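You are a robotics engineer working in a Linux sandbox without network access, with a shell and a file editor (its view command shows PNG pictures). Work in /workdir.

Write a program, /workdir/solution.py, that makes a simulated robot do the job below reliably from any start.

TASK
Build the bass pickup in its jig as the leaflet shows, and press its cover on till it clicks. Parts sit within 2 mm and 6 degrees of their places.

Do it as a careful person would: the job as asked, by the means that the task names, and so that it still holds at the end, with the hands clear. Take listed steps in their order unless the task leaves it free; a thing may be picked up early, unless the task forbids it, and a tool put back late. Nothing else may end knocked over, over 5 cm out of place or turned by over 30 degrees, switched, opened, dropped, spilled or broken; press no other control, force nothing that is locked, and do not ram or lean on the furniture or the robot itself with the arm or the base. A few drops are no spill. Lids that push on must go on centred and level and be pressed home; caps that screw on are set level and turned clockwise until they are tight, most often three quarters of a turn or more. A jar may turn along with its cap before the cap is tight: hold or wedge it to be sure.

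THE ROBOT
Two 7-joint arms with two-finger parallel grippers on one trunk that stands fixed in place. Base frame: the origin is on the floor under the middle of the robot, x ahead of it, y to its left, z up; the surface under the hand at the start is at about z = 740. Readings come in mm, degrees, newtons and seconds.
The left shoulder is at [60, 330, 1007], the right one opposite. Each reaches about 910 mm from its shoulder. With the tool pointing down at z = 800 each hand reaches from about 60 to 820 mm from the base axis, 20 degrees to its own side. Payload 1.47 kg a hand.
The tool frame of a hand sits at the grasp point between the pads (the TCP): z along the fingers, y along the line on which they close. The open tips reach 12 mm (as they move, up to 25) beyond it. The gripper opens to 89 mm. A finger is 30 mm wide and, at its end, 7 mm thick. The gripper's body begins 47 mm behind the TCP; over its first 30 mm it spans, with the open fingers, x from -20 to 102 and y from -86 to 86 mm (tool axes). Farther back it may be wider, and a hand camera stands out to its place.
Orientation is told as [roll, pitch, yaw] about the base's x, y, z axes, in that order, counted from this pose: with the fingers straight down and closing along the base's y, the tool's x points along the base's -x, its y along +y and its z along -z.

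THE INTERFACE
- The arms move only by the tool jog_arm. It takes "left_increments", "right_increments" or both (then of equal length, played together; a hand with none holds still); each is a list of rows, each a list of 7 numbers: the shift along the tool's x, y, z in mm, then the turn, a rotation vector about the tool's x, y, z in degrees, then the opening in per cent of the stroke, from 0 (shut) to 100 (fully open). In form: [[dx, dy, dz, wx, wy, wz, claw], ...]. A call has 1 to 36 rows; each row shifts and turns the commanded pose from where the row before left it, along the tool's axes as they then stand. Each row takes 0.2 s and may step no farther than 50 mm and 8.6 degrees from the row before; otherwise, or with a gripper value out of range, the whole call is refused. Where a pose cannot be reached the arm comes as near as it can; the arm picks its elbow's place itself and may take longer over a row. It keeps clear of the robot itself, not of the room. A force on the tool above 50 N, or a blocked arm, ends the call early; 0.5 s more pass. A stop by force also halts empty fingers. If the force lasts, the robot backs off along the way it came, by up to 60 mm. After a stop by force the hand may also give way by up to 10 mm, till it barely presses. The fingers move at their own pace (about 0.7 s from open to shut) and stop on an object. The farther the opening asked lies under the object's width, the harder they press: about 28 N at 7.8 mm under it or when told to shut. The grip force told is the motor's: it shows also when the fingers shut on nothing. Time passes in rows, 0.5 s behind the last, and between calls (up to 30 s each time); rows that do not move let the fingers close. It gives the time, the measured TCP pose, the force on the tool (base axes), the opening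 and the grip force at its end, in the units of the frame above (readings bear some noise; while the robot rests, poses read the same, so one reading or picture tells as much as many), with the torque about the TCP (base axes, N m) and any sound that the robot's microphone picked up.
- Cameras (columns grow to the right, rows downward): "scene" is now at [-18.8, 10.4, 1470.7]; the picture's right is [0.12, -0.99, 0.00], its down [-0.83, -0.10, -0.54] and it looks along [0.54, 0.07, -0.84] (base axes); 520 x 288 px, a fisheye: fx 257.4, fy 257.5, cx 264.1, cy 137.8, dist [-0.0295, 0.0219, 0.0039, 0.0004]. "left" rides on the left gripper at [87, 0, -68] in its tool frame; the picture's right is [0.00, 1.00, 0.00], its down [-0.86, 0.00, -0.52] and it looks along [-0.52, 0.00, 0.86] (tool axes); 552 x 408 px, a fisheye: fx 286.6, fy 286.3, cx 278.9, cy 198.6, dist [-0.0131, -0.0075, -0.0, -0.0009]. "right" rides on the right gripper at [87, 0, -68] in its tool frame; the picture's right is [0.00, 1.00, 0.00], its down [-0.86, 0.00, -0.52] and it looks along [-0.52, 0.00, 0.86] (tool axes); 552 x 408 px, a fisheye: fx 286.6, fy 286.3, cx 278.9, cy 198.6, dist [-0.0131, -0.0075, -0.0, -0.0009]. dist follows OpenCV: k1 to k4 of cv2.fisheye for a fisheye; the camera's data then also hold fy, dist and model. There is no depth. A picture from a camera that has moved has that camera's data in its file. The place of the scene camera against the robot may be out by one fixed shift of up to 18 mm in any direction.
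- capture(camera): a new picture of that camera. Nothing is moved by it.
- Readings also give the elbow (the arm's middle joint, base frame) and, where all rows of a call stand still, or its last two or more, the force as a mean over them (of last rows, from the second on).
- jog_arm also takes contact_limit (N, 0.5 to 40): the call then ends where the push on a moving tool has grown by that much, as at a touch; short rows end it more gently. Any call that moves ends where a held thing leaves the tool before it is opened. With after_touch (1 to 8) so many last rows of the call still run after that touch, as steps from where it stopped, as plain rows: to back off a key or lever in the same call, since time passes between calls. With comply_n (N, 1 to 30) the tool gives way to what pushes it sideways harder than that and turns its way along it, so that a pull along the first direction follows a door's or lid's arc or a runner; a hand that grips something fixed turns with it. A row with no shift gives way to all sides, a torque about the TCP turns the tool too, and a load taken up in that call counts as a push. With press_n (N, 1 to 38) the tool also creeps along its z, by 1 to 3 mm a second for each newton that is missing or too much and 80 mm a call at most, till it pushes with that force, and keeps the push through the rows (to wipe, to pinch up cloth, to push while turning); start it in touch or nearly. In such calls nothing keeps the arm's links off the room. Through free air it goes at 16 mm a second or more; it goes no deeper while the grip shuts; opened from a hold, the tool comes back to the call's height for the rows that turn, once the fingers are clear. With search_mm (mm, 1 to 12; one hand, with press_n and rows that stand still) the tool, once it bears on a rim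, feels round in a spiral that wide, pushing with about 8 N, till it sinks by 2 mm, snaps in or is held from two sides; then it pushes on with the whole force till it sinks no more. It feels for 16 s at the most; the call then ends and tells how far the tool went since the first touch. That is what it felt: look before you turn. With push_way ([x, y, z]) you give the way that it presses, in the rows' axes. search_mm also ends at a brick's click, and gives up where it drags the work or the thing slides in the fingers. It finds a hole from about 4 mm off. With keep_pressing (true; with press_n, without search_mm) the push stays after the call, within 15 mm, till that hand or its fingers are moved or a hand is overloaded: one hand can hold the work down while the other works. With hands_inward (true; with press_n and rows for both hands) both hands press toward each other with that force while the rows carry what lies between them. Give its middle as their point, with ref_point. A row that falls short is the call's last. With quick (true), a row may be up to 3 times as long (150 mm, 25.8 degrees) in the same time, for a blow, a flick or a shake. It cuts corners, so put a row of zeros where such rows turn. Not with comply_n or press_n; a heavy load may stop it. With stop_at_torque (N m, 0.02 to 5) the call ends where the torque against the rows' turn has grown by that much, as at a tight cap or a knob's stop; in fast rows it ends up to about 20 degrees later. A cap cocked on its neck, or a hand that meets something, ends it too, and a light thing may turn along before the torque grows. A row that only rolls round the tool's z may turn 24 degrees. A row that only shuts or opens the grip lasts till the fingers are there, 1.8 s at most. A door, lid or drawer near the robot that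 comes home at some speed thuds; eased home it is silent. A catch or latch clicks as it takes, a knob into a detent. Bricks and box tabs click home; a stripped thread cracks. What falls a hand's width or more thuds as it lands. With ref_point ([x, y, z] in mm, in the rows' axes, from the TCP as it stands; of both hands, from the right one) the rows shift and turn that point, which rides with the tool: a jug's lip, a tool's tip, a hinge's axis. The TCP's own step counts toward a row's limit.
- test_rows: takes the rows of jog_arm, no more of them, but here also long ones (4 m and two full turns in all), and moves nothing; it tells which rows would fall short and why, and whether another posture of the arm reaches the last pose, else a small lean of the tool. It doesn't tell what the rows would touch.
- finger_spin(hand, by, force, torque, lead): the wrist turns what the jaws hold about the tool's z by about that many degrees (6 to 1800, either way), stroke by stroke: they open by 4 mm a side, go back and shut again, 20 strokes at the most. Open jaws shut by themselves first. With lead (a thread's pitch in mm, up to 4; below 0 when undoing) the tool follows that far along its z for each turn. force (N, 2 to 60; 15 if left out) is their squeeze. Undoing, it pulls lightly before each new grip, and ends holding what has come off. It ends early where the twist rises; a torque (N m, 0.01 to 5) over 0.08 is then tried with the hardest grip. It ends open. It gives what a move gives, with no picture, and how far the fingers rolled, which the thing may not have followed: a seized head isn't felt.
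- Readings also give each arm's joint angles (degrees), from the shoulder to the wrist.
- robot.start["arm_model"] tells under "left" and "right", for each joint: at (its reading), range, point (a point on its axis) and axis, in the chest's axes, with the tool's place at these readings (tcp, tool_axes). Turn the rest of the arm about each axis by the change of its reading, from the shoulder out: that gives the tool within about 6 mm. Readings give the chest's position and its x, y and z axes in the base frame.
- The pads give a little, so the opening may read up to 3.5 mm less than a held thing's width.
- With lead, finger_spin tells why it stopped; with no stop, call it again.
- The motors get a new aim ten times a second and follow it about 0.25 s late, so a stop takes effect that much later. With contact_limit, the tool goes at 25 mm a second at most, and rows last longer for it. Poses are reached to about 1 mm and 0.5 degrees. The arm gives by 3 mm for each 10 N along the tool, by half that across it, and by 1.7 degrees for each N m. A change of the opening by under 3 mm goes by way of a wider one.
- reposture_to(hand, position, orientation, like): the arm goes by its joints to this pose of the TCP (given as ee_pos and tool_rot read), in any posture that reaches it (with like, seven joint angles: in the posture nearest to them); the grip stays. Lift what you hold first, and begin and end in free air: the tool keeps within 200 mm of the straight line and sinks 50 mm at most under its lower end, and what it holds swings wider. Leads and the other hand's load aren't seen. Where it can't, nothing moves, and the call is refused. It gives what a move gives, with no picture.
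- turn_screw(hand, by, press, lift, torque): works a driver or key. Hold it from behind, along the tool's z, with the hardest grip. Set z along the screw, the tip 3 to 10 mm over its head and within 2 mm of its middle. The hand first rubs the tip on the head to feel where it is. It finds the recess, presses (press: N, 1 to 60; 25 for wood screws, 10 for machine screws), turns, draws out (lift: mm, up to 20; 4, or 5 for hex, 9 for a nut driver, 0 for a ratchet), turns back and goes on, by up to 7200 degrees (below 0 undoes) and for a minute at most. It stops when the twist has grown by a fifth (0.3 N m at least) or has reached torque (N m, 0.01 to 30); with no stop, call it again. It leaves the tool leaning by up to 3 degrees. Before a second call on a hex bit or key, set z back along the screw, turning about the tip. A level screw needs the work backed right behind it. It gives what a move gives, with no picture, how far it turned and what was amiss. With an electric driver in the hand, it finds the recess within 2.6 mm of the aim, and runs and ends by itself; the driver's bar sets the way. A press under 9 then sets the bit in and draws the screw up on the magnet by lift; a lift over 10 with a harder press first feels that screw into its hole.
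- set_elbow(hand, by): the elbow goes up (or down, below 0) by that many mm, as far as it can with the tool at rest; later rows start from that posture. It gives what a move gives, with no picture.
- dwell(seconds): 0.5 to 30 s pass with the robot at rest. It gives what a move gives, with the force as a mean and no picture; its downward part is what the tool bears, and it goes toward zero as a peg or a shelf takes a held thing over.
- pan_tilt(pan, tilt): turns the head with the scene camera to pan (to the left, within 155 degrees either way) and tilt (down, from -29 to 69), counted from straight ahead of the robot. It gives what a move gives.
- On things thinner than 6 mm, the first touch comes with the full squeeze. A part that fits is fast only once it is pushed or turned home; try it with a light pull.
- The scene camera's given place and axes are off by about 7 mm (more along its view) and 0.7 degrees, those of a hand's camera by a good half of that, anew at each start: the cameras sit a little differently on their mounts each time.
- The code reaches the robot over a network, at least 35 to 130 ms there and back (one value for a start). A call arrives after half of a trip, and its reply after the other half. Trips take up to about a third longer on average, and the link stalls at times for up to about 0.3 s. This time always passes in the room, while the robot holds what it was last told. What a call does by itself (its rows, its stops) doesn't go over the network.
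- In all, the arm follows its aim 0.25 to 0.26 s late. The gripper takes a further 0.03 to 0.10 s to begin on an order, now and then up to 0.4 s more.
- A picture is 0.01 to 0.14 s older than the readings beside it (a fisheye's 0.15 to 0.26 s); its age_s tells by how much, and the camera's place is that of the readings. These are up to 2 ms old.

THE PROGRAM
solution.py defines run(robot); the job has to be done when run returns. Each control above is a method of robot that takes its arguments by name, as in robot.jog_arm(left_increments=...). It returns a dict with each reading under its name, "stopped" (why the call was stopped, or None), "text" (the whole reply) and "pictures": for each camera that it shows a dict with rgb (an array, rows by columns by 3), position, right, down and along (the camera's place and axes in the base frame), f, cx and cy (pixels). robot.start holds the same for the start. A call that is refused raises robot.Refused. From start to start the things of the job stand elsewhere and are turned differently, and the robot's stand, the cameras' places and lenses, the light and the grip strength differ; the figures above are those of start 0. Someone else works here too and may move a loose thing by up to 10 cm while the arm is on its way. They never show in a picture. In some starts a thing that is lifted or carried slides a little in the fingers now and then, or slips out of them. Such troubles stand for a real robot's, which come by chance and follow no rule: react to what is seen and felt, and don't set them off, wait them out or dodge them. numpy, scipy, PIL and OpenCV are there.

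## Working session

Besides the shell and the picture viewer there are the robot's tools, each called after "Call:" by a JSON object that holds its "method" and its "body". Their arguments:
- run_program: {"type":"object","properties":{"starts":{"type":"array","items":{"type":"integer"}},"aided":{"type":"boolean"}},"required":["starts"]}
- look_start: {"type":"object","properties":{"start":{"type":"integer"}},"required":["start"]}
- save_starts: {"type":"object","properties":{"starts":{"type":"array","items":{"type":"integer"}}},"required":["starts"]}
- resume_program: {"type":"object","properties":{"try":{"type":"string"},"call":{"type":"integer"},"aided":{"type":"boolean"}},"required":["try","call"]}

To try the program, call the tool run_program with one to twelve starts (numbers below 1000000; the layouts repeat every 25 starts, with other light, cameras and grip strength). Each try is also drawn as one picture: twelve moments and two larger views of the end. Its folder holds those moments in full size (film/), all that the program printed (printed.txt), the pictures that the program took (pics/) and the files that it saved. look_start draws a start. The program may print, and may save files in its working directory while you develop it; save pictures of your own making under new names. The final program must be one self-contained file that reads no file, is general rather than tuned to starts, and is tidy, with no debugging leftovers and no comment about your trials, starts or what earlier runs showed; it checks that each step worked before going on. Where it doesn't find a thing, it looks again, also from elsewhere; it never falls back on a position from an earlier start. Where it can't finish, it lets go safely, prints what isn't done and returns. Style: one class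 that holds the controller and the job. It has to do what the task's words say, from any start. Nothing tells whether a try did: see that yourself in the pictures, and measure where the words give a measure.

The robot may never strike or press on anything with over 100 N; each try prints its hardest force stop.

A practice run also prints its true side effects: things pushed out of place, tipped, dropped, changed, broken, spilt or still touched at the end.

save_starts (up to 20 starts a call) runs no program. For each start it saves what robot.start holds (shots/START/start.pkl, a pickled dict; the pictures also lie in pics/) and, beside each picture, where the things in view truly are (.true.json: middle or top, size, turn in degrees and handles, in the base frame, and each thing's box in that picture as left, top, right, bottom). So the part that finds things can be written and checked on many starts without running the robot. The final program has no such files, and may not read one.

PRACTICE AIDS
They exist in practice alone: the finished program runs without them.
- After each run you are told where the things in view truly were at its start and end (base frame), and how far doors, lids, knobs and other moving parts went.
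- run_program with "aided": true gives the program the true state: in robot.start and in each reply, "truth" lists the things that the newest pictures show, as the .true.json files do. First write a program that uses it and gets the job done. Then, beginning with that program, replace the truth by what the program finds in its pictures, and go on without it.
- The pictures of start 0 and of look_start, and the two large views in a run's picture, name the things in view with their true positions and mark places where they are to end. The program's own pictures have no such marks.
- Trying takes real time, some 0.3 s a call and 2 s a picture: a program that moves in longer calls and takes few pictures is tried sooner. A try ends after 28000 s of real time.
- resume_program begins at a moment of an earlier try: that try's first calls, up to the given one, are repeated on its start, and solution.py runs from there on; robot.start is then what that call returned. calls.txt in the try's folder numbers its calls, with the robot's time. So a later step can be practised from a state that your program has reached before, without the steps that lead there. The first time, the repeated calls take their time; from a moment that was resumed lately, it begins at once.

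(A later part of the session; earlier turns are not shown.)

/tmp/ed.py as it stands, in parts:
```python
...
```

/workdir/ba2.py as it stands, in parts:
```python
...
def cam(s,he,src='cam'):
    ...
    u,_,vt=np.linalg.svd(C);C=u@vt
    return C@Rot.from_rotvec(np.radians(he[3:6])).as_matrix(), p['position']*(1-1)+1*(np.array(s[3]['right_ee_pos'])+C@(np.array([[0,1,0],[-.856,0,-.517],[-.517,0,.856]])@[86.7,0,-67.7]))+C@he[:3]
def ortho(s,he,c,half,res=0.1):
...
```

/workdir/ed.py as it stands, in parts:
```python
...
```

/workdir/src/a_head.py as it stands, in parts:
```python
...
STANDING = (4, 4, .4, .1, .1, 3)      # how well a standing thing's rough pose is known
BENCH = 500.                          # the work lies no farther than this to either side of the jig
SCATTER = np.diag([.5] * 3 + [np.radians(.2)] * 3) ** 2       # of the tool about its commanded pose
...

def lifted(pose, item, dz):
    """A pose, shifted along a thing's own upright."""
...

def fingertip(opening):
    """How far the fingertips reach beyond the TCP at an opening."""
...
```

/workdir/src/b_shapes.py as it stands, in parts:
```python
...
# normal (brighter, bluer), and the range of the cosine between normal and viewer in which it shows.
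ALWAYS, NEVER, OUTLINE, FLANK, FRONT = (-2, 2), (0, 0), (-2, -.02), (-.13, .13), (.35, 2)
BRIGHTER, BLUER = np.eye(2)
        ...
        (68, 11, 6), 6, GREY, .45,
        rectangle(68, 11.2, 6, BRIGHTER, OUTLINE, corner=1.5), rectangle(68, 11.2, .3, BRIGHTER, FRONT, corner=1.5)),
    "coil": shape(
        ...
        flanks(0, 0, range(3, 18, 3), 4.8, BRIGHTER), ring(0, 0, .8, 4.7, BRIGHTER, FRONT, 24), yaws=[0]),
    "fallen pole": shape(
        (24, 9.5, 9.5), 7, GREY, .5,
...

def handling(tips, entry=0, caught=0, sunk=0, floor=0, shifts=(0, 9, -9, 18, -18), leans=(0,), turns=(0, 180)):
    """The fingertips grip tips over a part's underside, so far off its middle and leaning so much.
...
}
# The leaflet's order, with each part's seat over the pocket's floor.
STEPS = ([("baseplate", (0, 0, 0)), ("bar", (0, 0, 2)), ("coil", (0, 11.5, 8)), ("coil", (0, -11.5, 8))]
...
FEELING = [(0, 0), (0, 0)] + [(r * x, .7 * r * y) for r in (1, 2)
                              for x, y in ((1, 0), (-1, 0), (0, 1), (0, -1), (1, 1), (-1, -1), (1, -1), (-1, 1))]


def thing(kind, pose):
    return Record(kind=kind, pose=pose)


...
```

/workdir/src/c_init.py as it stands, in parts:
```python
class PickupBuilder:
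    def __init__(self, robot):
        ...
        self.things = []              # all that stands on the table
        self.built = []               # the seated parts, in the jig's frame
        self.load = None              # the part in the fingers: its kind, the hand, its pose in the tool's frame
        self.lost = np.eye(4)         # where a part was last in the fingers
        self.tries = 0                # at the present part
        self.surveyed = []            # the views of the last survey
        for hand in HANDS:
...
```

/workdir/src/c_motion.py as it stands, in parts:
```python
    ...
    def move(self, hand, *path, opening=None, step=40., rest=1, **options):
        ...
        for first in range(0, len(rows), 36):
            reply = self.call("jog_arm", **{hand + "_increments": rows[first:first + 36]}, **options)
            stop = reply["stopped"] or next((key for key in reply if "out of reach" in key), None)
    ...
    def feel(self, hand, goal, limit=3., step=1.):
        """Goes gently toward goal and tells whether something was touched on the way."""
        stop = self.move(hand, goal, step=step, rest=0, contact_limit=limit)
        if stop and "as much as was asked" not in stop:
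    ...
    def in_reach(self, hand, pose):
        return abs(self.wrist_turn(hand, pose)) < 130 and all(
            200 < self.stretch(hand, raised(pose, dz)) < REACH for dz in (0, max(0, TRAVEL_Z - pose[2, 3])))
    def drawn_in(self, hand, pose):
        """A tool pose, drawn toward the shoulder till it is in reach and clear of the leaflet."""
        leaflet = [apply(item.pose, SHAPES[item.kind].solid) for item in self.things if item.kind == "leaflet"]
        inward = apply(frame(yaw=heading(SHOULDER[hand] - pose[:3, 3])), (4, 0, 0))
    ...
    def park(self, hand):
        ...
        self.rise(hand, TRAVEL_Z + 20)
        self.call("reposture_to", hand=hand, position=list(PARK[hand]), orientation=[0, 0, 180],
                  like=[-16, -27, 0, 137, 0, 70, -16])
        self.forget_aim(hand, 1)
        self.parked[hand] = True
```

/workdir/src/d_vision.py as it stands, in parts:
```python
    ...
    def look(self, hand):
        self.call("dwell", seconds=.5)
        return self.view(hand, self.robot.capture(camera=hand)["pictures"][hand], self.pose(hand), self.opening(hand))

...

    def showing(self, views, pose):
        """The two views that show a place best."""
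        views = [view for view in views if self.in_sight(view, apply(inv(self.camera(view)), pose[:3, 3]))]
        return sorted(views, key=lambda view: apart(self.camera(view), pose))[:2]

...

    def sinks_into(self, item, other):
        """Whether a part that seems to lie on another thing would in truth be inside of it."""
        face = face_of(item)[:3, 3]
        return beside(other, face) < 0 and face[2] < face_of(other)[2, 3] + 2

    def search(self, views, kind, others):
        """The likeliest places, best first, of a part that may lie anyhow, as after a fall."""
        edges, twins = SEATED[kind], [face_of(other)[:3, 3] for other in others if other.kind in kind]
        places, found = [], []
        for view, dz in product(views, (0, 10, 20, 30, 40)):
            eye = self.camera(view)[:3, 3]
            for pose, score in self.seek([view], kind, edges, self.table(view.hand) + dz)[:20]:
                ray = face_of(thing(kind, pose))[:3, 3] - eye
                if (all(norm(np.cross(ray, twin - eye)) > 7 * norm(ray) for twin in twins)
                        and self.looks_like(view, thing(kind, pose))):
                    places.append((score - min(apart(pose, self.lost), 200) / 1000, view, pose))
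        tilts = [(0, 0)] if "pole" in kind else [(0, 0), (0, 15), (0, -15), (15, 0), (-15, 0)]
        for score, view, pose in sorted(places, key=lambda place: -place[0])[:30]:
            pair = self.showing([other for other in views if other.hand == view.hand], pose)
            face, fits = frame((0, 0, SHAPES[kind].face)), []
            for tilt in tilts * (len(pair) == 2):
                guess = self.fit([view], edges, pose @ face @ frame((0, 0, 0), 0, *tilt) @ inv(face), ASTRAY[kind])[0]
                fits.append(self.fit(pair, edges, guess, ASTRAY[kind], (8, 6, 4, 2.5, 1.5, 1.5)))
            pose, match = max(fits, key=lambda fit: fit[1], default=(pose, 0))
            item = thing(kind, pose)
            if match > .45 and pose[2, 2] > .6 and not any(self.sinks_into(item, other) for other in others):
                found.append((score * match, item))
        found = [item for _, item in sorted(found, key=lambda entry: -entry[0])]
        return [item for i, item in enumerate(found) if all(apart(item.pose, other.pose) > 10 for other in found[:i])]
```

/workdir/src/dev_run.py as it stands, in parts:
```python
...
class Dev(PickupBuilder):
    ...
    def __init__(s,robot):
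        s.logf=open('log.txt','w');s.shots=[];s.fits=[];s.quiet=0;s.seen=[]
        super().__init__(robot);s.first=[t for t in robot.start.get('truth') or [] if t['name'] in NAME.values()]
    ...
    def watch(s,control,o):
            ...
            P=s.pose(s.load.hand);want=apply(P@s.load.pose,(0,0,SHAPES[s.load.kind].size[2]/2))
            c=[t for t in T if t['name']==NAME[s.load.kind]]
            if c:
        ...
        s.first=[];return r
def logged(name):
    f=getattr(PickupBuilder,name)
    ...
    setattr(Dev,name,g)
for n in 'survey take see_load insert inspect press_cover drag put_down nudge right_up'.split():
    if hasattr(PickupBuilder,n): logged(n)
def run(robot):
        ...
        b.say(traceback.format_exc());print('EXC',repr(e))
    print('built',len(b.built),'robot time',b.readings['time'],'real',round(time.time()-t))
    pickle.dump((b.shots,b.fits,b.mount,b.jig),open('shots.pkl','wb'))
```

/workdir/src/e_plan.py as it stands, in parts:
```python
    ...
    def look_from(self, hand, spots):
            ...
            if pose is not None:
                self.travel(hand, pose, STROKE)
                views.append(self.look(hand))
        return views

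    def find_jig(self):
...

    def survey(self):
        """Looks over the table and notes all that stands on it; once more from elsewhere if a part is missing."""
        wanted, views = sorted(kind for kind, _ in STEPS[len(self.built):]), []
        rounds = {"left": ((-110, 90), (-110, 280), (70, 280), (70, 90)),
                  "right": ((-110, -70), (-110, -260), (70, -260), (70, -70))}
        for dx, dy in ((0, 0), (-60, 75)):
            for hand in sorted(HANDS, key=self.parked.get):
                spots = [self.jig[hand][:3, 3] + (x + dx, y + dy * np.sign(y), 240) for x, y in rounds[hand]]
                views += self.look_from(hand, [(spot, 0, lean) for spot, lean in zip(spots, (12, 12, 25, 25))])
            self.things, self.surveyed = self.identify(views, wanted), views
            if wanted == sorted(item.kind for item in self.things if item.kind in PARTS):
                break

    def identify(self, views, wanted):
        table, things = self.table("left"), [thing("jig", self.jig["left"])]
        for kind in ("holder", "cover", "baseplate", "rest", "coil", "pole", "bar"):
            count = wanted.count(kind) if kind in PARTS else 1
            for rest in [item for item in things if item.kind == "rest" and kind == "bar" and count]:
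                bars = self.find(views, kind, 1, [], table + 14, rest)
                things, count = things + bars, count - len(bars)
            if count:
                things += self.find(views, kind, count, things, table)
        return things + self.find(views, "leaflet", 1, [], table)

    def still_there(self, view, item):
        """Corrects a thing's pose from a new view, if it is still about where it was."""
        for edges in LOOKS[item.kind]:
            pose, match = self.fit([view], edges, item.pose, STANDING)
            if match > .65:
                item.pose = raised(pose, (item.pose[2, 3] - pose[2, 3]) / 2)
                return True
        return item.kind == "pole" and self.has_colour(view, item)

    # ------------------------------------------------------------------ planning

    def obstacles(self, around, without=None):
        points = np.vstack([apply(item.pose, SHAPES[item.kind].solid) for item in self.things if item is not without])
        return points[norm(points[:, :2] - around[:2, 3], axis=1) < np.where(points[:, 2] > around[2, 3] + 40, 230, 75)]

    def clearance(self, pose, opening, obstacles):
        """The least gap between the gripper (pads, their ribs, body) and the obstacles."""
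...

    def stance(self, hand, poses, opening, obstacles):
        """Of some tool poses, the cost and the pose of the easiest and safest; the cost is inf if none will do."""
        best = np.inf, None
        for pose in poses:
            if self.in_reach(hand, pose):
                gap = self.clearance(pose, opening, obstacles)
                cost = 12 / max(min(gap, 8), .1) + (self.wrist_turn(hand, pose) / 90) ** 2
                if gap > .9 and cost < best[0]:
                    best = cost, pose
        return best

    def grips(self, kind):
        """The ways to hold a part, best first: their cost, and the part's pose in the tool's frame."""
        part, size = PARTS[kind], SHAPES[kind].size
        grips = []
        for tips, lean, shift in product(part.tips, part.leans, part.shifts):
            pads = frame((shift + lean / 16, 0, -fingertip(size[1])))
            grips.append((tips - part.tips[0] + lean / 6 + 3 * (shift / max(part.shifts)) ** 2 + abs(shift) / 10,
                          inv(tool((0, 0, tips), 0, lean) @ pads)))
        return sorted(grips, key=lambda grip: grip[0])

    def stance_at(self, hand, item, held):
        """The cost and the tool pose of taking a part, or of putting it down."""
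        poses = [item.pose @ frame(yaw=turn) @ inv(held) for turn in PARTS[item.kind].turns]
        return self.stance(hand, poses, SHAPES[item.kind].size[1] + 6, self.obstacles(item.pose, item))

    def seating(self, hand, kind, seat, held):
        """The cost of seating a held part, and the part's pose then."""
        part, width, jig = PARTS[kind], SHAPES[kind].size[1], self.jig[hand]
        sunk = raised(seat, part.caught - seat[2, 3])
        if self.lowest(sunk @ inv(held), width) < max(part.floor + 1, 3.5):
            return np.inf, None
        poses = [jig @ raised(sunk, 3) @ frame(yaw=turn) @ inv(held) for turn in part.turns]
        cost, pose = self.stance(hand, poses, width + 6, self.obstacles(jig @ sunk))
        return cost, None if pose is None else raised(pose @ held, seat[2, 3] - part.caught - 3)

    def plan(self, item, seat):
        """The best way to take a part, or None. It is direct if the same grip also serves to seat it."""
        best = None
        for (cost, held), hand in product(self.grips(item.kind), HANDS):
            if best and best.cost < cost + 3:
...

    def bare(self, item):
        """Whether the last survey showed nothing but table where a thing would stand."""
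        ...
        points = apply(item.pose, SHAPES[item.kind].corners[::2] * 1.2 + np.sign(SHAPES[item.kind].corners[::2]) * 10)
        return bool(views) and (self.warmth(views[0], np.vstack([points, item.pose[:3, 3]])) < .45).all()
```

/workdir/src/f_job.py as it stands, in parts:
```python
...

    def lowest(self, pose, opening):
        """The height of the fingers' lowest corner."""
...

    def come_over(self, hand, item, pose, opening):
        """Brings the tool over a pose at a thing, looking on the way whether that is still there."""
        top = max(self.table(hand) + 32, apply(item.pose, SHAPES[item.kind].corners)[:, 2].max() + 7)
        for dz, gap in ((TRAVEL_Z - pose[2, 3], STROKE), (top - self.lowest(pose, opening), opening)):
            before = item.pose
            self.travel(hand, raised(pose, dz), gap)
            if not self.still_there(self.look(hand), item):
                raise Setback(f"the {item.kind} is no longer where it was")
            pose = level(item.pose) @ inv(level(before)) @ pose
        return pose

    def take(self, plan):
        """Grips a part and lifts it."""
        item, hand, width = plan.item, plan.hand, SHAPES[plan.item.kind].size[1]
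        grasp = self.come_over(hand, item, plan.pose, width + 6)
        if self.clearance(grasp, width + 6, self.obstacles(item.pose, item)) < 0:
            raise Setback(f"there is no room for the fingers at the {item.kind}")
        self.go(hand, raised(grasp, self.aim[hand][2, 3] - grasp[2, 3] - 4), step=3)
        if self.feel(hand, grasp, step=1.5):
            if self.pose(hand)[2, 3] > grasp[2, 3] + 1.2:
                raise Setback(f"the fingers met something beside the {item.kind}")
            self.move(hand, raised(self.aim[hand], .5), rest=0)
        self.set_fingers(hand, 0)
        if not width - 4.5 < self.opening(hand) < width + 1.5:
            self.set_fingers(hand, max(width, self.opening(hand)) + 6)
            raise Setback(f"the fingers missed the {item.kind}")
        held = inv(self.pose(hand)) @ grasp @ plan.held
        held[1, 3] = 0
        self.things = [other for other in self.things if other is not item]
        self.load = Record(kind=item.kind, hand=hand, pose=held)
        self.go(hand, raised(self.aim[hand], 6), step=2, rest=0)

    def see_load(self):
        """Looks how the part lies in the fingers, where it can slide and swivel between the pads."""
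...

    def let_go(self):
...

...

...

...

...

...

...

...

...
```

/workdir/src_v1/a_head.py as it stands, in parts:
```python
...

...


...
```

```bash
cd /workdir; cp -r src src_v3; cat > t.py <<'EOF'
from ed import *
# ---------------- head
sub('a_head','''def lifted(pose, item, dz):''','''def lifted(pose, item, dz):''')
sub('a_head','''def fingertip(opening):''','''def tilt(pose):
    return np.degrees(np.arccos(np.clip(abs(pose[2, 2]), 0, 1)))


def fingertip(opening):''')
sub('a_head','''BENCH = 500. ''','''GRIPPER_BODY = list(product((-20, 102), (-86, 86), [-47]))
BENCH = 500. ''')
# ---------------- shapes
sub('b_shapes','''ALWAYS, NEVER, OUTLINE, FLANK, FRONT = (-2, 2), (0, 0), (-2, -.02), (-.13, .13), (.35, 2)''',
'''ALWAYS, NEVER, OUTLINE, FLANK, NEAR, FRONT = (-2, 2), (0, 0), (-2, -.02), (-.13, .13), (-.02, 2), (.35, 2)''')
sub('b_shapes','''rectangle(68, 11.2, .3, BRIGHTER, FRONT, corner=1.5)''','''rectangle(68, 11.2, .3, BRIGHTER, NEAR, corner=1.5)''')
between('b_shapes','def handling(','# The leaflet','''def handling(tips, entry=0, caught=0, sunk=0, floor=0, shifts=(0, 9, -9, 18, -18), leans=(0,), across=(0,),
             turns=(0, 180)):
    """The fingertips grip tips over a part's underside: shifted off its middle, leaning, and across it at a yaw.

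    Coming down into the jig it may first touch at the height entry; under caught it can no longer stray,
    and under sunk it is surely in. The fingers go no lower than floor. After any of turns it is the same.
    """
    return Record(tips=tips, entry=entry, caught=caught, sunk=sunk, floor=floor, shifts=shifts, leans=leans,
                  across=across, turns=turns)


PARTS = {
    "baseplate": handling((3.2, 4.5), 3, 2.3, 1.6),
    "bar": handling((1.7,), 5, 5, 4.2, shifts=(0, 9, -9, 20, -20)),
    "coil": handling((6, 8.5), 21, 18.5, 17.5),
    "pole": handling((15, 17), 21, 17.5, 15, 27, (0, 5, -5, 9, -9, 12, -12), (0, 10, 20, 28), turns=range(0, 360, 15)),
    "fallen pole": handling((1.5,), shifts=(0, 6, -6, 11.5, -11.5), across=(0, 90)),
    "cover": handling((7, 10), 26, 7.5, 6.3),
}
# A fallen pole is gripped near one end with the fingers leaning far over, and is then swung upright.
RIGHTING = inv(tool((5, 0, .3), 0, 63) @ frame((15, 0, -fingertip(9.5))))
UPRIGHT = frame((-12, 0, 4.75), pitch=90)
''')
sub('b_shapes','''def thing(kind, pose):
    return Record(kind=kind, pose=pose)
''','''# A part that is slid home is moved about its seat like this.
WIGGLE = [frame((x, y, 0), yaw) for x, y, yaw in (
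    (0, 0, 0), (2.5, 0, 0), (-2.5, 0, 0), (0, 2, 0), (0, -2, 0), (0, 0, 4), (0, 0, -4), (2, 1, 0), (-2, -1, 0), (0, 0, 0))]


def thing(kind, pose, astray=False):
    return Record(kind=kind, pose=pose, astray=astray)


def grip_width(kind, held):
    return SHAPES[kind].size[np.argmax(abs(held[1, :3]))]


def corners_of(item):
    return apply(item.pose, SHAPES[item.kind].corners)


def points_of(things):
    return np.vstack([apply(item.pose, SHAPES[item.kind].solid) for item in things])
''')
sub('b_shapes','''(1, -1), (-1, 1))]


# A part''','''(1, -1), (-1, 1))]
# A part''')
# ---------------- init
sub('c_init','''        self.built = [] ''','''        self.todo = list(STEPS)
        self.built = [] ''')
sub('c_init','''# where a part was last in the fingers''','''# where a part was last reached for or held''')
sub('c_init','''        self.surveyed = [] ''','''        self.chance = np.random.default_rng(0)
        self.surveyed = [] ''')
# ---------------- motion
sub('c_motion','''        return abs(self.wrist_turn(hand, pose)) < 130 and all(''','''        return abs(self.wrist_turn(hand, pose)) < (130 if tilt(pose) < 55 else 45) and all(''')
sub('c_motion','''        leaflet = [apply(item.pose, SHAPES[item.kind].solid) for item in self.things if item.kind == "leaflet"]''','''        leaflet = [points_of([item]) for item in self.things if item.kind == "leaflet"]''')
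sub('c_motion','''        self.parked[hand] = True
''','''        self.parked[hand] = True

''')
# ---------------- vision
sub('d_vision','''    def showing(self, views, pose):
        """The two views that show a place best."""''','''    def showing(self, views, pose, count=2):
        """The views that show a place best."""''')
sub('d_vision','''apart(self.camera(view), pose))[:2]''','''apart(self.camera(view), pose))[:count]''')
between('d_vision','    def sinks_into',None,'''    def sinks_into(self, item, other):
        """Whether a part that seems to lie on another thing would in truth be inside of it."""
        face = face_of(item)[:3, 3]
        return beside(other, face) < 0 and face[2] < face_of(other)[2, 3] + 1

    def search(self, views, kind, others, count):
        """Parts of a kind that lie anyhow, as after a fall, each with how well it matches in count views."""
        edges, twins = SEATED[kind], [face_of(other)[:3, 3] for other in others if other.kind in kind]
        face, places, found = frame((0, 0, SHAPES[kind].face)), [], []
        for view, dz in product(views, (0, 10, 20, 30, 40)):
            eye = self.camera(view)[:3, 3]
            for pose, score in self.seek([view], kind, edges, self.table(view.hand) + dz)[:20]:
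                ray = (pose @ face)[:3, 3] - eye
                if (all(norm(np.cross(ray, twin - eye)) > 7 * norm(ray) for twin in twins)
                        and self.looks_like(view, thing(kind, pose))):
                    places.append((score - min(apart(pose, self.lost), 200) / 1000, view, pose))
        slants = [(0, 0)] if "pole" in kind else [(0, 0), (0, 15), (0, -15), (15, 0), (-15, 0)]
        for score, view, pose in sorted(places, key=lambda place: -place[0])[:30]:
            shown = self.showing([other for other in views if other.hand == view.hand], pose, count)
            for slant in slants * (len(shown) > 1):
                guess = self.fit([view], edges, pose @ face @ frame((0, 0, 0), 0, *slant) @ inv(face), ASTRAY[kind])[0]
                fitted, match = self.fit(shown, edges, guess, ASTRAY[kind], (8, 6, 4, 2.5, 1.5, 1.5))
                item = thing(kind, fitted, astray=True)
                if (fitted[2, 2] > .6 and corners_of(item)[:, 2].min() > self.table(view.hand) - 4
                        and not any(self.sinks_into(item, other) for other in others)
                        and sum(self.looks_like(other, item) for other in shown) >= len(shown) / 2):
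                    found.append((match, item))
        return found

''')
# ---------------- plan
sub('e_plan','''                self.travel(hand, pose, STROKE)
                views.append(self.look(hand))
        return views
''','''                self.travel(hand, self.drawn_in(hand, pose), STROKE)
                views.append(self.look(hand))
        return views

    def look_round(self, place, hand=None):
        """Three close views of a place, from different sides."""
        hand = hand or min(HANDS, key=lambda hand: norm(place[:3, 3] - SHOULDER[hand]))
        radial = frame((*place[:2, 3], TABLE + JIG_FLOOR + 10), heading(place[:3, 3] - SHOULDER[hand]))
        return self.look_from(hand, [(apply(radial, spot), turn, 0) for spot, turn in (
            ((25, 75, 135), 65), ((70, 0, 135), 0), ((25, -75, 135), -65))])
''')
between('e_plan','    def survey(','    def identify','''    def survey(self):
        """Looks over the table and notes all that stands on it; once more from elsewhere if a part is missing."""
        wanted, views = sorted(kind for kind, _ in self.todo), []
        rounds = {"left": ((-110, 90), (-110, 280), (70, 280), (70, 90)),
                  "right": ((-110, -70), (-110, -260), (70, -260), (70, -70))}
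        for dx, dy in ((0, 0), (-60, 75)):
            for hand in sorted(HANDS, key=self.parked.get):
                spots = [self.jig[hand][:3, 3] + (x + dx, y + dy * np.sign(y), 240) for x, y in rounds[hand]]
                views += self.look_from(hand, [(spot, 0, lean) for spot, lean in zip(spots, (12, 12, 25, 25))])
            self.things, self.surveyed = self.identify(views, wanted), views
            if wanted == sorted(item.kind for item in self.things if item.kind in PARTS):
                break
        kind = self.todo[0][0]
        if self.tries > 1:            # a part that has given trouble may not stand as it seems to
            self.things = [item for item in self.things if item.kind != kind or apart(item.pose, self.lost) > 6]
        if sum(item.kind == kind for item in self.things) < wanted.count(kind):
            self.things += self.find_stray(kind)

    def find_stray(self, kind):
        """Seeks from close by a part that does not stand on the table: where it was lost, then wherever it may be."""
        def matches(views, count):
            found = [entry for form in PARTS if kind in form for entry in self.search(views, form, others, count)]
            return sorted(found, key=lambda entry: -entry[0])

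        def places():
            yield from [self.lost] * (self.lost[2, 3] > 0)
            yield from (item.pose for _, item in matches(self.surveyed, 2))

        others, visited, best = self.standing(), [], (.45, None)
        for place in places():
            if len(visited) < 5 and all(apart(place, other) > 30 for other in visited):
                visited.append(place)
                best = max([best] + matches(self.look_round(place), 3), key=lambda entry: entry[0])
                if best[0] > .7:
                    break
        item, table = best[1], self.table("left")
        if item and abs(item.pose[2, 3] - table) < 2.5 and tilt(item.pose) < 4:
            item.pose = raised(level(item.pose), table - item.pose[2, 3])
        return [item] if item else []

''')
sub('e_plan','''            if match > .65:''','''            if match > (.45 if item.astray else .65):''')
between('e_plan','    def obstacles(','    def clearance','''    def standing(self):
        """All the things, and the seated parts too."""
        return self.things + [thing(item.kind, self.jig["left"] @ item.pose) for item in self.built]

    def obstacles(self, item, things=None):
        """The points of the other things that the gripper could meet at a thing."""
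        points = points_of([other for other in things or self.standing() if other is not item])
        high = points[:, 2] > item.pose[2, 3] + 40
        return points[norm(points[:, :2] - item.pose[:2, 3], axis=1) < np.where(high, 230, 125)]

    def lowest(self, pose, opening):
        """The height of the fingers' lowest corner."""
        corners = list(product((-13, 13), (-opening / 2 - 5, opening / 2 + 5), [fingertip(opening)]))
        return apply(pose, corners)[:, 2].min()

''')
between('e_plan','    def stance(','    def bare(','''    def stance(self, hand, poses, opening, obstacles):
        """Of some tool poses, the cost and the pose of the easiest and safest; the cost is inf if none will do."""
        best = np.inf, None
        for pose in poses:
            bottom = min(self.lowest(pose, opening) + 1.5, apply(pose, GRIPPER_BODY)[:, 2].min() - 8)
            if bottom > self.table(hand) and self.in_reach(hand, pose):
                gap = self.clearance(pose, opening, obstacles)
                cost = 12 / max(min(gap, 8), .1) + (self.wrist_turn(hand, pose) / 90) ** 2
                if gap > .9 and cost < best[0]:
                    best = cost, pose
        return best

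    def grips(self, kind):
        """The ways to hold a part, best first: their cost, and the part's pose in the tool's frame.

        After setbacks, chance has a say, so that a grip that fails is not tried over and over.
        """
        part, grips = PARTS[kind], [(0, RIGHTING)] * (kind == "fallen pole")
        for tips, lean, shift, yaw in product(part.tips, part.leans, part.shifts, part.across):
            pads = frame((shift + lean / 16, 0, -fingertip(SHAPES[kind].size[int(not yaw)])))
            cost = tips - part.tips[0] + lean / 6 + 3 * (shift / max(part.shifts)) ** 2 + abs(shift) / 10
            grips.append((cost + 3 * max(self.tries - 2, 0) * self.chance.random(),
                          inv(tool((0, 0, tips), yaw, lean) @ pads)))
        return sorted(grips, key=lambda grip: grip[0])

    def stance_at(self, hand, item, held, obstacles):
        """The cost and the tool pose of taking a part, or of putting it down."""
        poses = [item.pose @ frame(yaw=turn) @ inv(held) for turn in PARTS[item.kind].turns]
        return self.stance(hand, poses, grip_width(item.kind, held) + 6, obstacles)

    def seating(self, hand, kind, seat, held):
        """The cost of seating a held part, and the part's pose then."""
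        part, width, jig = PARTS[kind], SHAPES[kind].size[1], self.jig[hand]
        sunk = raised(seat, part.caught - seat[2, 3])
        if self.lowest(sunk @ inv(held), width) < max(part.floor + 1, 3.5):
            return np.inf, None
        poses = [jig @ raised(sunk, 3) @ frame(yaw=turn) @ inv(held) for turn in part.turns]
        cost, pose = self.stance(hand, poses, width + 6, self.obstacles(thing(kind, jig @ sunk), [
            item for item in self.things if not item.astray]))
        return cost, None if pose is None else raised(pose @ held, seat[2, 3] - part.caught - 3)

    def plan(self, item, seat):
        """The best way to take a part, or None. It is direct if the same grip serves to seat it, or to stand it up."""
        best, obstacles = None, self.obstacles(item)
        for (cost, held), hand in product(self.grips(item.kind), HANDS):
            if best and best.cost < cost + 3:
                break
            taking, pose = self.stance_at(hand, item, held, obstacles)
            if pose is not None:
                if item.kind == "fallen pole":
                    seating = 0 if held is RIGHTING else np.inf
                else:
                    seating = self.seating(hand, item.kind, seat, held)[0]
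                total = cost + taking + min(seating, 50) + self.parked[hand]
                if not best or total < best.cost:
                    best = Record(item=item, hand=hand, held=held, pose=pose, direct=seating < np.inf, cost=total)
        return best

    def room(self, item, others):
        """The gap between a level thing and the nearest of some others' points."""
        heights = others[:, 2] - item.pose[2, 3]
        return beside(item, others[(heights > -.5) & (heights < 40)]).min(initial=99)

''')
sub('e_plan','''        return bool(views) and (self.warmth(views[0], np.vstack([points, item.pose[:3, 3]])) < .45).all()
''','''        return bool(views) and (self.warmth(views[0], np.vstack([points, item.pose[:3, 3]])) < .45).all()

''')
# ---------------- job
between('f_job','    def lowest(','    def see_load','''    def come_over(self, hand, item, pose, opening):
        """Brings the tool over a pose at a thing, looking on the way whether that is still there."""
        top = max(self.table(hand) + 32, corners_of(item)[:, 2].max() + 7)
        self.lost = item.pose
        for dz, gap in ((TRAVEL_Z - pose[2, 3], STROKE), (top - self.lowest(pose, opening), opening)):
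            before = item.pose
            self.travel(hand, lifted(pose, item, dz / item.pose[2, 2]), gap)
            if not self.still_there(self.look(hand), item):
                raise Setback(f"the {item.kind} is no longer where it was")
            pose = level(item.pose) @ inv(level(before)) @ pose
        return pose

    def take(self, plan):
        """Grips a part and lifts it."""
        item, hand, width = plan.item, plan.hand, grip_width(plan.item.kind, plan.held)
        grasp = self.come_over(hand, item, plan.pose, width + 6)
        if self.clearance(grasp, width + 6, self.obstacles(item)) < 0:
            raise Setback(f"there is no room for the fingers at the {item.kind}")
        self.go(hand, lifted(grasp, item, self.aim[hand][2, 3] - grasp[2, 3] - 4), step=3)
        if self.feel(hand, grasp, step=1.5):
            if self.pose(hand)[2, 3] > grasp[2, 3] + (2.5 if item.astray else 1.2):
                raise Setback(f"the fingers met something beside the {item.kind}")
            self.move(hand, raised(self.aim[hand], .5), rest=0)
        self.set_fingers(hand, 0)
        if not width - 4.5 < self.opening(hand) < width + 1.5:
            self.set_fingers(hand, max(width, self.opening(hand)) + 6)
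            raise Setback(f"the fingers missed the {item.kind}")
        held = inv(self.pose(hand)) @ grasp @ plan.held
        held[1, 3] = plan.held[1, 3]
        self.things = [other for other in self.things if other is not item]
        self.load = Record(kind=item.kind, hand=hand, pose=held, origin=item.pose)
        self.go(hand, raised(self.aim[hand], 6), step=2, rest=0)

''')
between('f_job','    def let_go(','    # ------------------------------------------------------------------ assembling','''    def let_go(self):
        hand, width = self.load.hand, grip_width(self.load.kind, self.load.pose)
        self.set_fingers(hand, width + 6)
        self.load = None
        self.go(hand, raised(self.aim[hand], 10), step=3, rest=0)

    def put_down(self, seat):
        """Stands the held part on a free piece of the table from which it can go on, or else back where it was."""
        load, hand, others = self.load, self.load.hand, points_of(self.things)
        spots = sorted(product((-100, -125, -150, -175), range(-270, 241, 30)),
                       key=lambda spot: abs(spot[0] + 125) + abs(self.jig[hand][1, 3] + spot[1]))
        for gap, (x, y), yaw in product((25, 12), spots, (90, 45, 135, 0)):
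            item = thing(load.kind, frame(self.jig[hand][:3, 3] + (x, y, -JIG_FLOOR), yaw))
            if self.room(item, others) > gap and self.bare(item):
                pose = self.stance_at(hand, item, load.pose, self.obstacles(item))[1]
                if pose is not None and getattr(self.plan(item, seat), "direct", False):
                    break
        else:
            item, pose = thing(load.kind, load.origin), load.origin @ inv(load.pose)
        self.travel(hand, raised(pose, 14))
        if self.feel(hand, raised(pose, -4), 2):
            self.move(hand, raised(self.aim[hand], .3), rest=0)
        self.let_go()
        self.things.append(item)

    def slide(self, item, goals):
        """Slides a part, under the shut fingers, through some level poses. Returns the hand that did it."""
        model, options = SHAPES[item.kind], []
        own = apply(item.pose, model.solid[model.solid[:, 2] > model.face + 5])
        obstacles, way = np.vstack([self.obstacles(item), own]), goals[-1][:3, 3] - item.pose[:3, 3]
        for hand, lean, aside in product(HANDS, (0, 10, 20, 28), (0, -5, 5)):
            tip = frame((13 * (lean > 0), 0, -fingertip(0)))
            poses = [level(face_of(item)) @ tool((0, aside, 2), turn, lean) @ tip for turn in range(0, 360, 15)]
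            cost, pose = self.stance(hand, [pose for pose in poses if self.in_reach(hand, shifted(pose, way))],
                                     0, obstacles)
            if pose is not None:
                options.append((cost + lean / 5 + abs(aside) / 5, hand, pose))
        if not options:
            raise Setback(f"the {item.kind} is out of the fingers' reach")
        _, hand, pose = min(options, key=lambda option: option[0])
        pose = self.come_over(hand, item, pose, 0)
        self.go(hand, raised(pose, 3 + tilt(item.pose) / 3), step=3)
        self.feel(hand, raised(pose, -9), 2)
        touch = inv(level(item.pose)) @ self.aim[hand]
        self.move(hand, rest=3, press_n=5)
        touch[2, 3] = self.aim[hand][2, 3] - item.pose[2, 3]
        self.move(hand, *[raised(goal, item.pose[2, 3] - goal[2, 3]) @ touch for goal in goals], step=2, press_n=5)
        self.rise(hand)
        return hand

    def drag(self, item, seat):
        """Slides a part that cannot be gripped to where it can."""
        flat = raised(level(item.pose), max(corners_of(item)[:, 2].min(), self.table("left")) - item.pose[2, 3])
        things, self.things = self.things, [other for other in self.things if other is not item]
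        others, ways = points_of(self.standing()), []
        least = min(self.room(thing(item.kind, flat), others), 4) - .5
        for bearing in range(0, 360, 20):
            for distance in range(5, 76, 5):
                way = apply(frame(yaw=bearing), (distance, 0, 0))
                moved = thing(item.kind, shifted(flat, way))
                if self.room(moved, others) < least:
                    break
                plan = distance % 15 == 0 and self.plan(moved, seat)
                if plan:
                    ways.append((plan.cost + distance / 20, shifted(flat, 1.2 * way)))
        self.things = things
        if not ways:
            raise Setback(f"the {item.kind} is out of the fingers' reach")
        self.slide(item, [min(ways, key=lambda way: way[0])[1]])
        self.survey()

''')
between('f_job','    def seat_of(','    def over_wood','''    def seat_of(self, kind, place):
        """A part's seat in the jig's frame, going by where the parts under it lie."""
        if kind == "pole":
            coil = level(min(self.built[2:4], key=lambda coil: abs(coil.pose[1, 3] - place[1])).pose)
            return frame((*apply(coil, (place[0], 0, 0))[:2], place[2]))
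        if self.built:
            plate = level(self.built[0].pose)
            return raised(plate, -plate[2, 3]) @ frame(place)
        return frame(place)

    def off_seat(self, item, seat):
        """How far a part's corners are beside their places, and over them; its pose is in the jig's frame."""
        corners = np.zeros((1, 3)) if item.kind == "pole" else SHAPES[item.kind].corners[::2]
        off = min((apply(inv(seat) @ item.pose @ frame(yaw=turn), corners) - corners for turn in (0, 180)), key=norm)
        return abs(off[:, :2]).max(), off[:, 2].max()

''')
between('f_job','    def inspect(','    def press_cover','''    def push_home(self, item, seat):
        """Slides a part that has fallen on its seat, or beside it, the rest of the way."""
        goal = self.jig["left"] @ seat
        turn = wrap(heading(item.pose[:3, 0]) - heading(goal[:3, 0]) + 90) < 0
        goal = frame(goal[:3, 3], heading(item.pose[:3, 0])) if item.kind == "pole" else goal @ frame(yaw=180 * turn)
        hand = self.slide(item, [goal @ wiggle for wiggle in WIGGLE])
        self.things = [other for other in self.things if other is not item]
        return hand

    def inspect(self, hand, kind, seat):
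        """Looks, if need be from several sides, whether a part is seated; returns its pose in the jig's frame."""
        jig = self.jig[hand]
        spread = {"pole": (.3, .3, 3, .1, .1, .1), "bar": (2, 2, .1, .1, .1, 2)}.get(kind, (2,) * 6)
        self.rise(hand, jig[2, 3] + 65)
        self.set_fingers(hand, STROKE)
        for again in (False, True):
            views = self.look_round(jig @ seat, hand) if again else [self.look(hand)]
            pose, match = self.fit(views, SEATED[kind], jig @ seat, spread)
            item = thing(kind, inv(jig) @ pose)
            aside, over = self.off_seat(item, seat)
            shows = kind != "bar" or self.looks_like(views[0], thing(kind, pose))
            if shows and match > .45 and aside < 2.5 and over < 2.2:
                return item
        raise Setback(f"the {kind} does not sit in its seat")

''')
sub('f_job','''37, self.obstacles(self.jig[hand])), hand)''','''37, self.obstacles(thing("cover", self.jig[hand]), self.things)), hand)''')
between('f_job','    def next_seat(',None,'''    def choose(self, items, seat):
        """The plan for the part that is the easiest to take, or None."""
        best = None
        for plan in filter(None, (self.plan(item, seat) for item in sorted(items, key=lambda item: item.pose[0, 3]))):
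            best = plan if not best or plan.cost < best.cost else best
            if best.cost < 9:
                break
        return best

    def step(self):
        """Brings the next part into its seat, or at least to a better place on the table."""
        kind = self.todo[0][0]
        items = [item for item in self.things if kind in item.kind]
        items = [item for item in items if item.astray] or items
        if not items:
            raise Setback(f"the {kind} is not to be seen")
        steps, aside, over = [step for step in self.todo if step[0] == kind], np.inf, np.inf
        if items[0].astray and items[0].kind == kind:
            fallen = thing(kind, inv(self.jig["left"]) @ items[0].pose)
            steps.sort(key=lambda step: self.off_seat(fallen, self.seat_of(*step)))
            aside, over = self.off_seat(fallen, self.seat_of(*steps[0]))
        seat = self.seat_of(*steps[0])
        plan = self.choose(items, seat)
        if (aside < 2.5 and over < 2.2) or (aside < 25 and not plan):
            hand = self.push_home(items[0], seat)
        elif not plan:
            return self.drag(items[0], seat)
        else:
            self.take(plan)
            if plan.held is RIGHTING:
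                self.load.kind, self.load.pose = "pole", self.load.pose @ UPRIGHT
            if plan.held is RIGHTING or not plan.direct:
                return self.put_down(seat)
            hand, self.heard = plan.hand, ""
            self.insert(seat)
        self.built.append(self.inspect(hand, kind, seat))
        self.todo.remove(steps[0])
        self.tries = 0

    def free_hands(self):
        """Puts down what is still held, and lifts the hands clear."""
        if self.load:
            self.set_fingers(self.load.hand, 0)
            self.put_down(self.seat_of(*self.todo[0]))
        for hand in HANDS:
            self.rise(hand)

    def build(self):
        known = False
        while self.tries < 12:
            self.tries += 1
            try:
                self.free_hands()
                if not self.jig:
                    self.find_jig()
                if not self.todo:
                    self.press_cover()
                    break
                if not known:
                    self.survey()
                    known = True
                self.step()
            except (Setback, self.robot.Refused) as trouble:
                print("Setback:", trouble)
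                known = False
        for hand in HANDS:
            self.park(hand)
''')
EOF
python3 t.py && cat > src/dev_drop.py <<'EOF'
import os
class Drop(Dev):
    """opens the fingers in mid-carry"""
    def __init__(s,robot,which,stop):
        super().__init__(robot);s.which=dict(which);s.stop=stop;s.left=None
        s.rng=np.random.default_rng(int(abs(robot.start['left_ee_pos'][0]*1000+robot.start['right_ee_pos'][1]*77+robot.start['pictures']['scene']['position'][0]*1e4))+SEED)
    def take(s,plan):
        s.left=None;super().take(plan);n=len(s.built)
        if s.which.get(n,0)>0 and plan.item.kind!='fallen pole': s.which[n]-=1;s.left=int(s.rng.integers(*ROWS))
    def step(s):
        if len(s.built)>=s.stop: raise StopIteration
        super().step()
    def call(s,control,**k):
        if control=='jog_arm' and s.load and s.left is not None and s.claw[s.load.hand]==0:
            key=s.load.hand+'_increments';rows=k[key]
            if 'contact_limit' in k: s.left=0
            if s.left<len(rows):
                w=(grip_width(s.load.kind,s.load.pose)+5)/.885;i=s.left;s.left=None;z=[0.]*6
                rows=rows[:i]+[r[:6]+[w] for r in (rows[i:i+2]*('contact_limit' not in k)+[z]*3)[:3]]
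                super().call(control,**{key:rows[:36]});h=s.load.hand;load,s.load=s.load,None
                s.say('  ~~ INJECT',load.kind,'row',i,s.pose(h)[:3,3])
                o=super().call(control,**{key:[[0,0,-8,0,0,0,w]]+[z+[0]]*5});s.load=load;o['stopped']='injected';return o
            s.left-=len(rows)
        return super().call(control,**k)
def run(robot):
    b=Drop(robot,WHICH,STOP);t=time.time()
    try: b.build()
    except StopIteration: pass
    except Exception as e:
        b.say(traceback.format_exc());print('EXC',repr(e))
    print('built',len(b.built),'robot time',b.readings['time'],'real',round(time.time()-t))
    pickle.dump((b.shots,b.fits,b.mount,b.jig,b.strays),open('shots.pkl','wb'))
EOF
cat > t.py <<'EOF'
from ed import *
sub('dev_run',"s.quiet=0;s.seen=[]","s.quiet=0;s.seen=[];s.strays=[]")
sub('dev_run',"def logged(name):",'''    def search(s,views,kind,others,count):
        s.quiet+=1;t=time.time()
        try: r=super().search(views,kind,others,count)
        finally: s.quiet-=1
        s.strays.append((kind,[v.n for v in views],[(o.kind,o.pose) for o in others],count,s.lost))
        s.say('  search',kind,[v.n for v in views][:3],'t',round(time.time()-t),*[x for m,i in sorted(r,key=lambda e:-e[0])[:1] for x in (m,i.pose)]);return r
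def logged(name):''')
sub('dev_run',"drag put_down nudge right_up","drag put_down find_stray push_home slide")
sub('dev_run',"(b.shots,b.fits,b.mount,b.jig)","(b.shots,b.fits,b.mount,b.jig,b.strays)")
sub('dev_run',"t['name']==NAME[s.load.kind]","t['name']==NAME[s.load.kind.split()[-1]]")
EOF
python3 t.py; cat > mk.sh <<'EOF'
#!/bin/bash
# ./mk.sh tail...   or  ./mk.sh drop "WHICH={0:1};STOP=1;ROWS=(4,28);SEED=0"
cd /workdir; cat src/a_head.py src/b_shapes.py src/c_init.py src/c_motion.py src/d_vision.py src/e_plan.py src/f_job.py > solution.py
if [ "$1" = drop ]; then cat src/dev_run.py src/dev_drop.py >> solution.py; echo "$2" >> solution.py; else cat src/${1:-dev_run}.py >> solution.py; fi
python3 -c "import solution" && wc -l solution.py
EOF
./mk.sh drop "WHICH={0:1,1:1,2:1,3:1,4:1,5:1};STOP=6;ROWS=(4,26);SEED=0"; python3 - <<'EOF'
import pickle,glob
s=pickle.load(open(glob.glob('/workdir/runs/024_start56/shots.pkl')[0],'rb'))[0]
for v in s[-3:]:
    for t in v[4]:
        if t['name']=='wound coil' and t['tilt']>5: print(t);break
EOF
```

```text
1302 solution.py
{'name': 'wound coil', 'centre': [595.0, -9.0, 771.0], 'size': [86.0, 22.0, 13.0], 'yaw': 90.0, 'tilt': 17, 'foot_top_z': [762.0, 781.0]}
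{'name': 'wound coil', 'centre': [595.0, -9.0, 771.0], 'size': [86.0, 22.0, 13.0], 'yaw': 90.0, 'tilt': 17, 'foot_top_z': [762.0, 781.0]}
{'name': 'wound coil', 'centre': [595.0, -9.0, 771.0], 'size': [86.0, 22.0, 13.0], 'yaw': 90.0, 'tilt': 17, 'foot_top_z': [762.0, 781.0]}
```

```bash
cd /workdir; cat > t.py <<'EOF'
from ed import *
sub('dev_drop',"if len(s.built)>=s.stop: raise StopIteration","if len(s.built)>=s.stop or s.tries>7 or s.blind: raise StopIteration")
sub('dev_drop',"s.left=None\n        s.rng","s.left=None;s.blind=False\n        s.rng")
sub('dev_drop',"    def step(s):","    def find_stray(s,kind):\n        r=super().find_stray(kind);s.blind=not r;return r\n    def step(s):")
EOF
python3 t.py; ./mk.sh drop "WHICH={0:1,1:1,2:1,3:1,4:1,5:1};STOP=6;ROWS=(4,26);SEED=0"; cat > lg.sh <<'EOF'
#!/bin/bash
# short log of a run
for d in /workdir/runs/$1*; do echo "== $d"; grep -E "SETBACK|~~|!!|drag|put_down|-> find_stray|Traceback|Error|push_home <" $d/log.txt | grep -v "left the tool" | cut -c1-${2:-200}; done
EOF
```

```text
1304 solution.py
```

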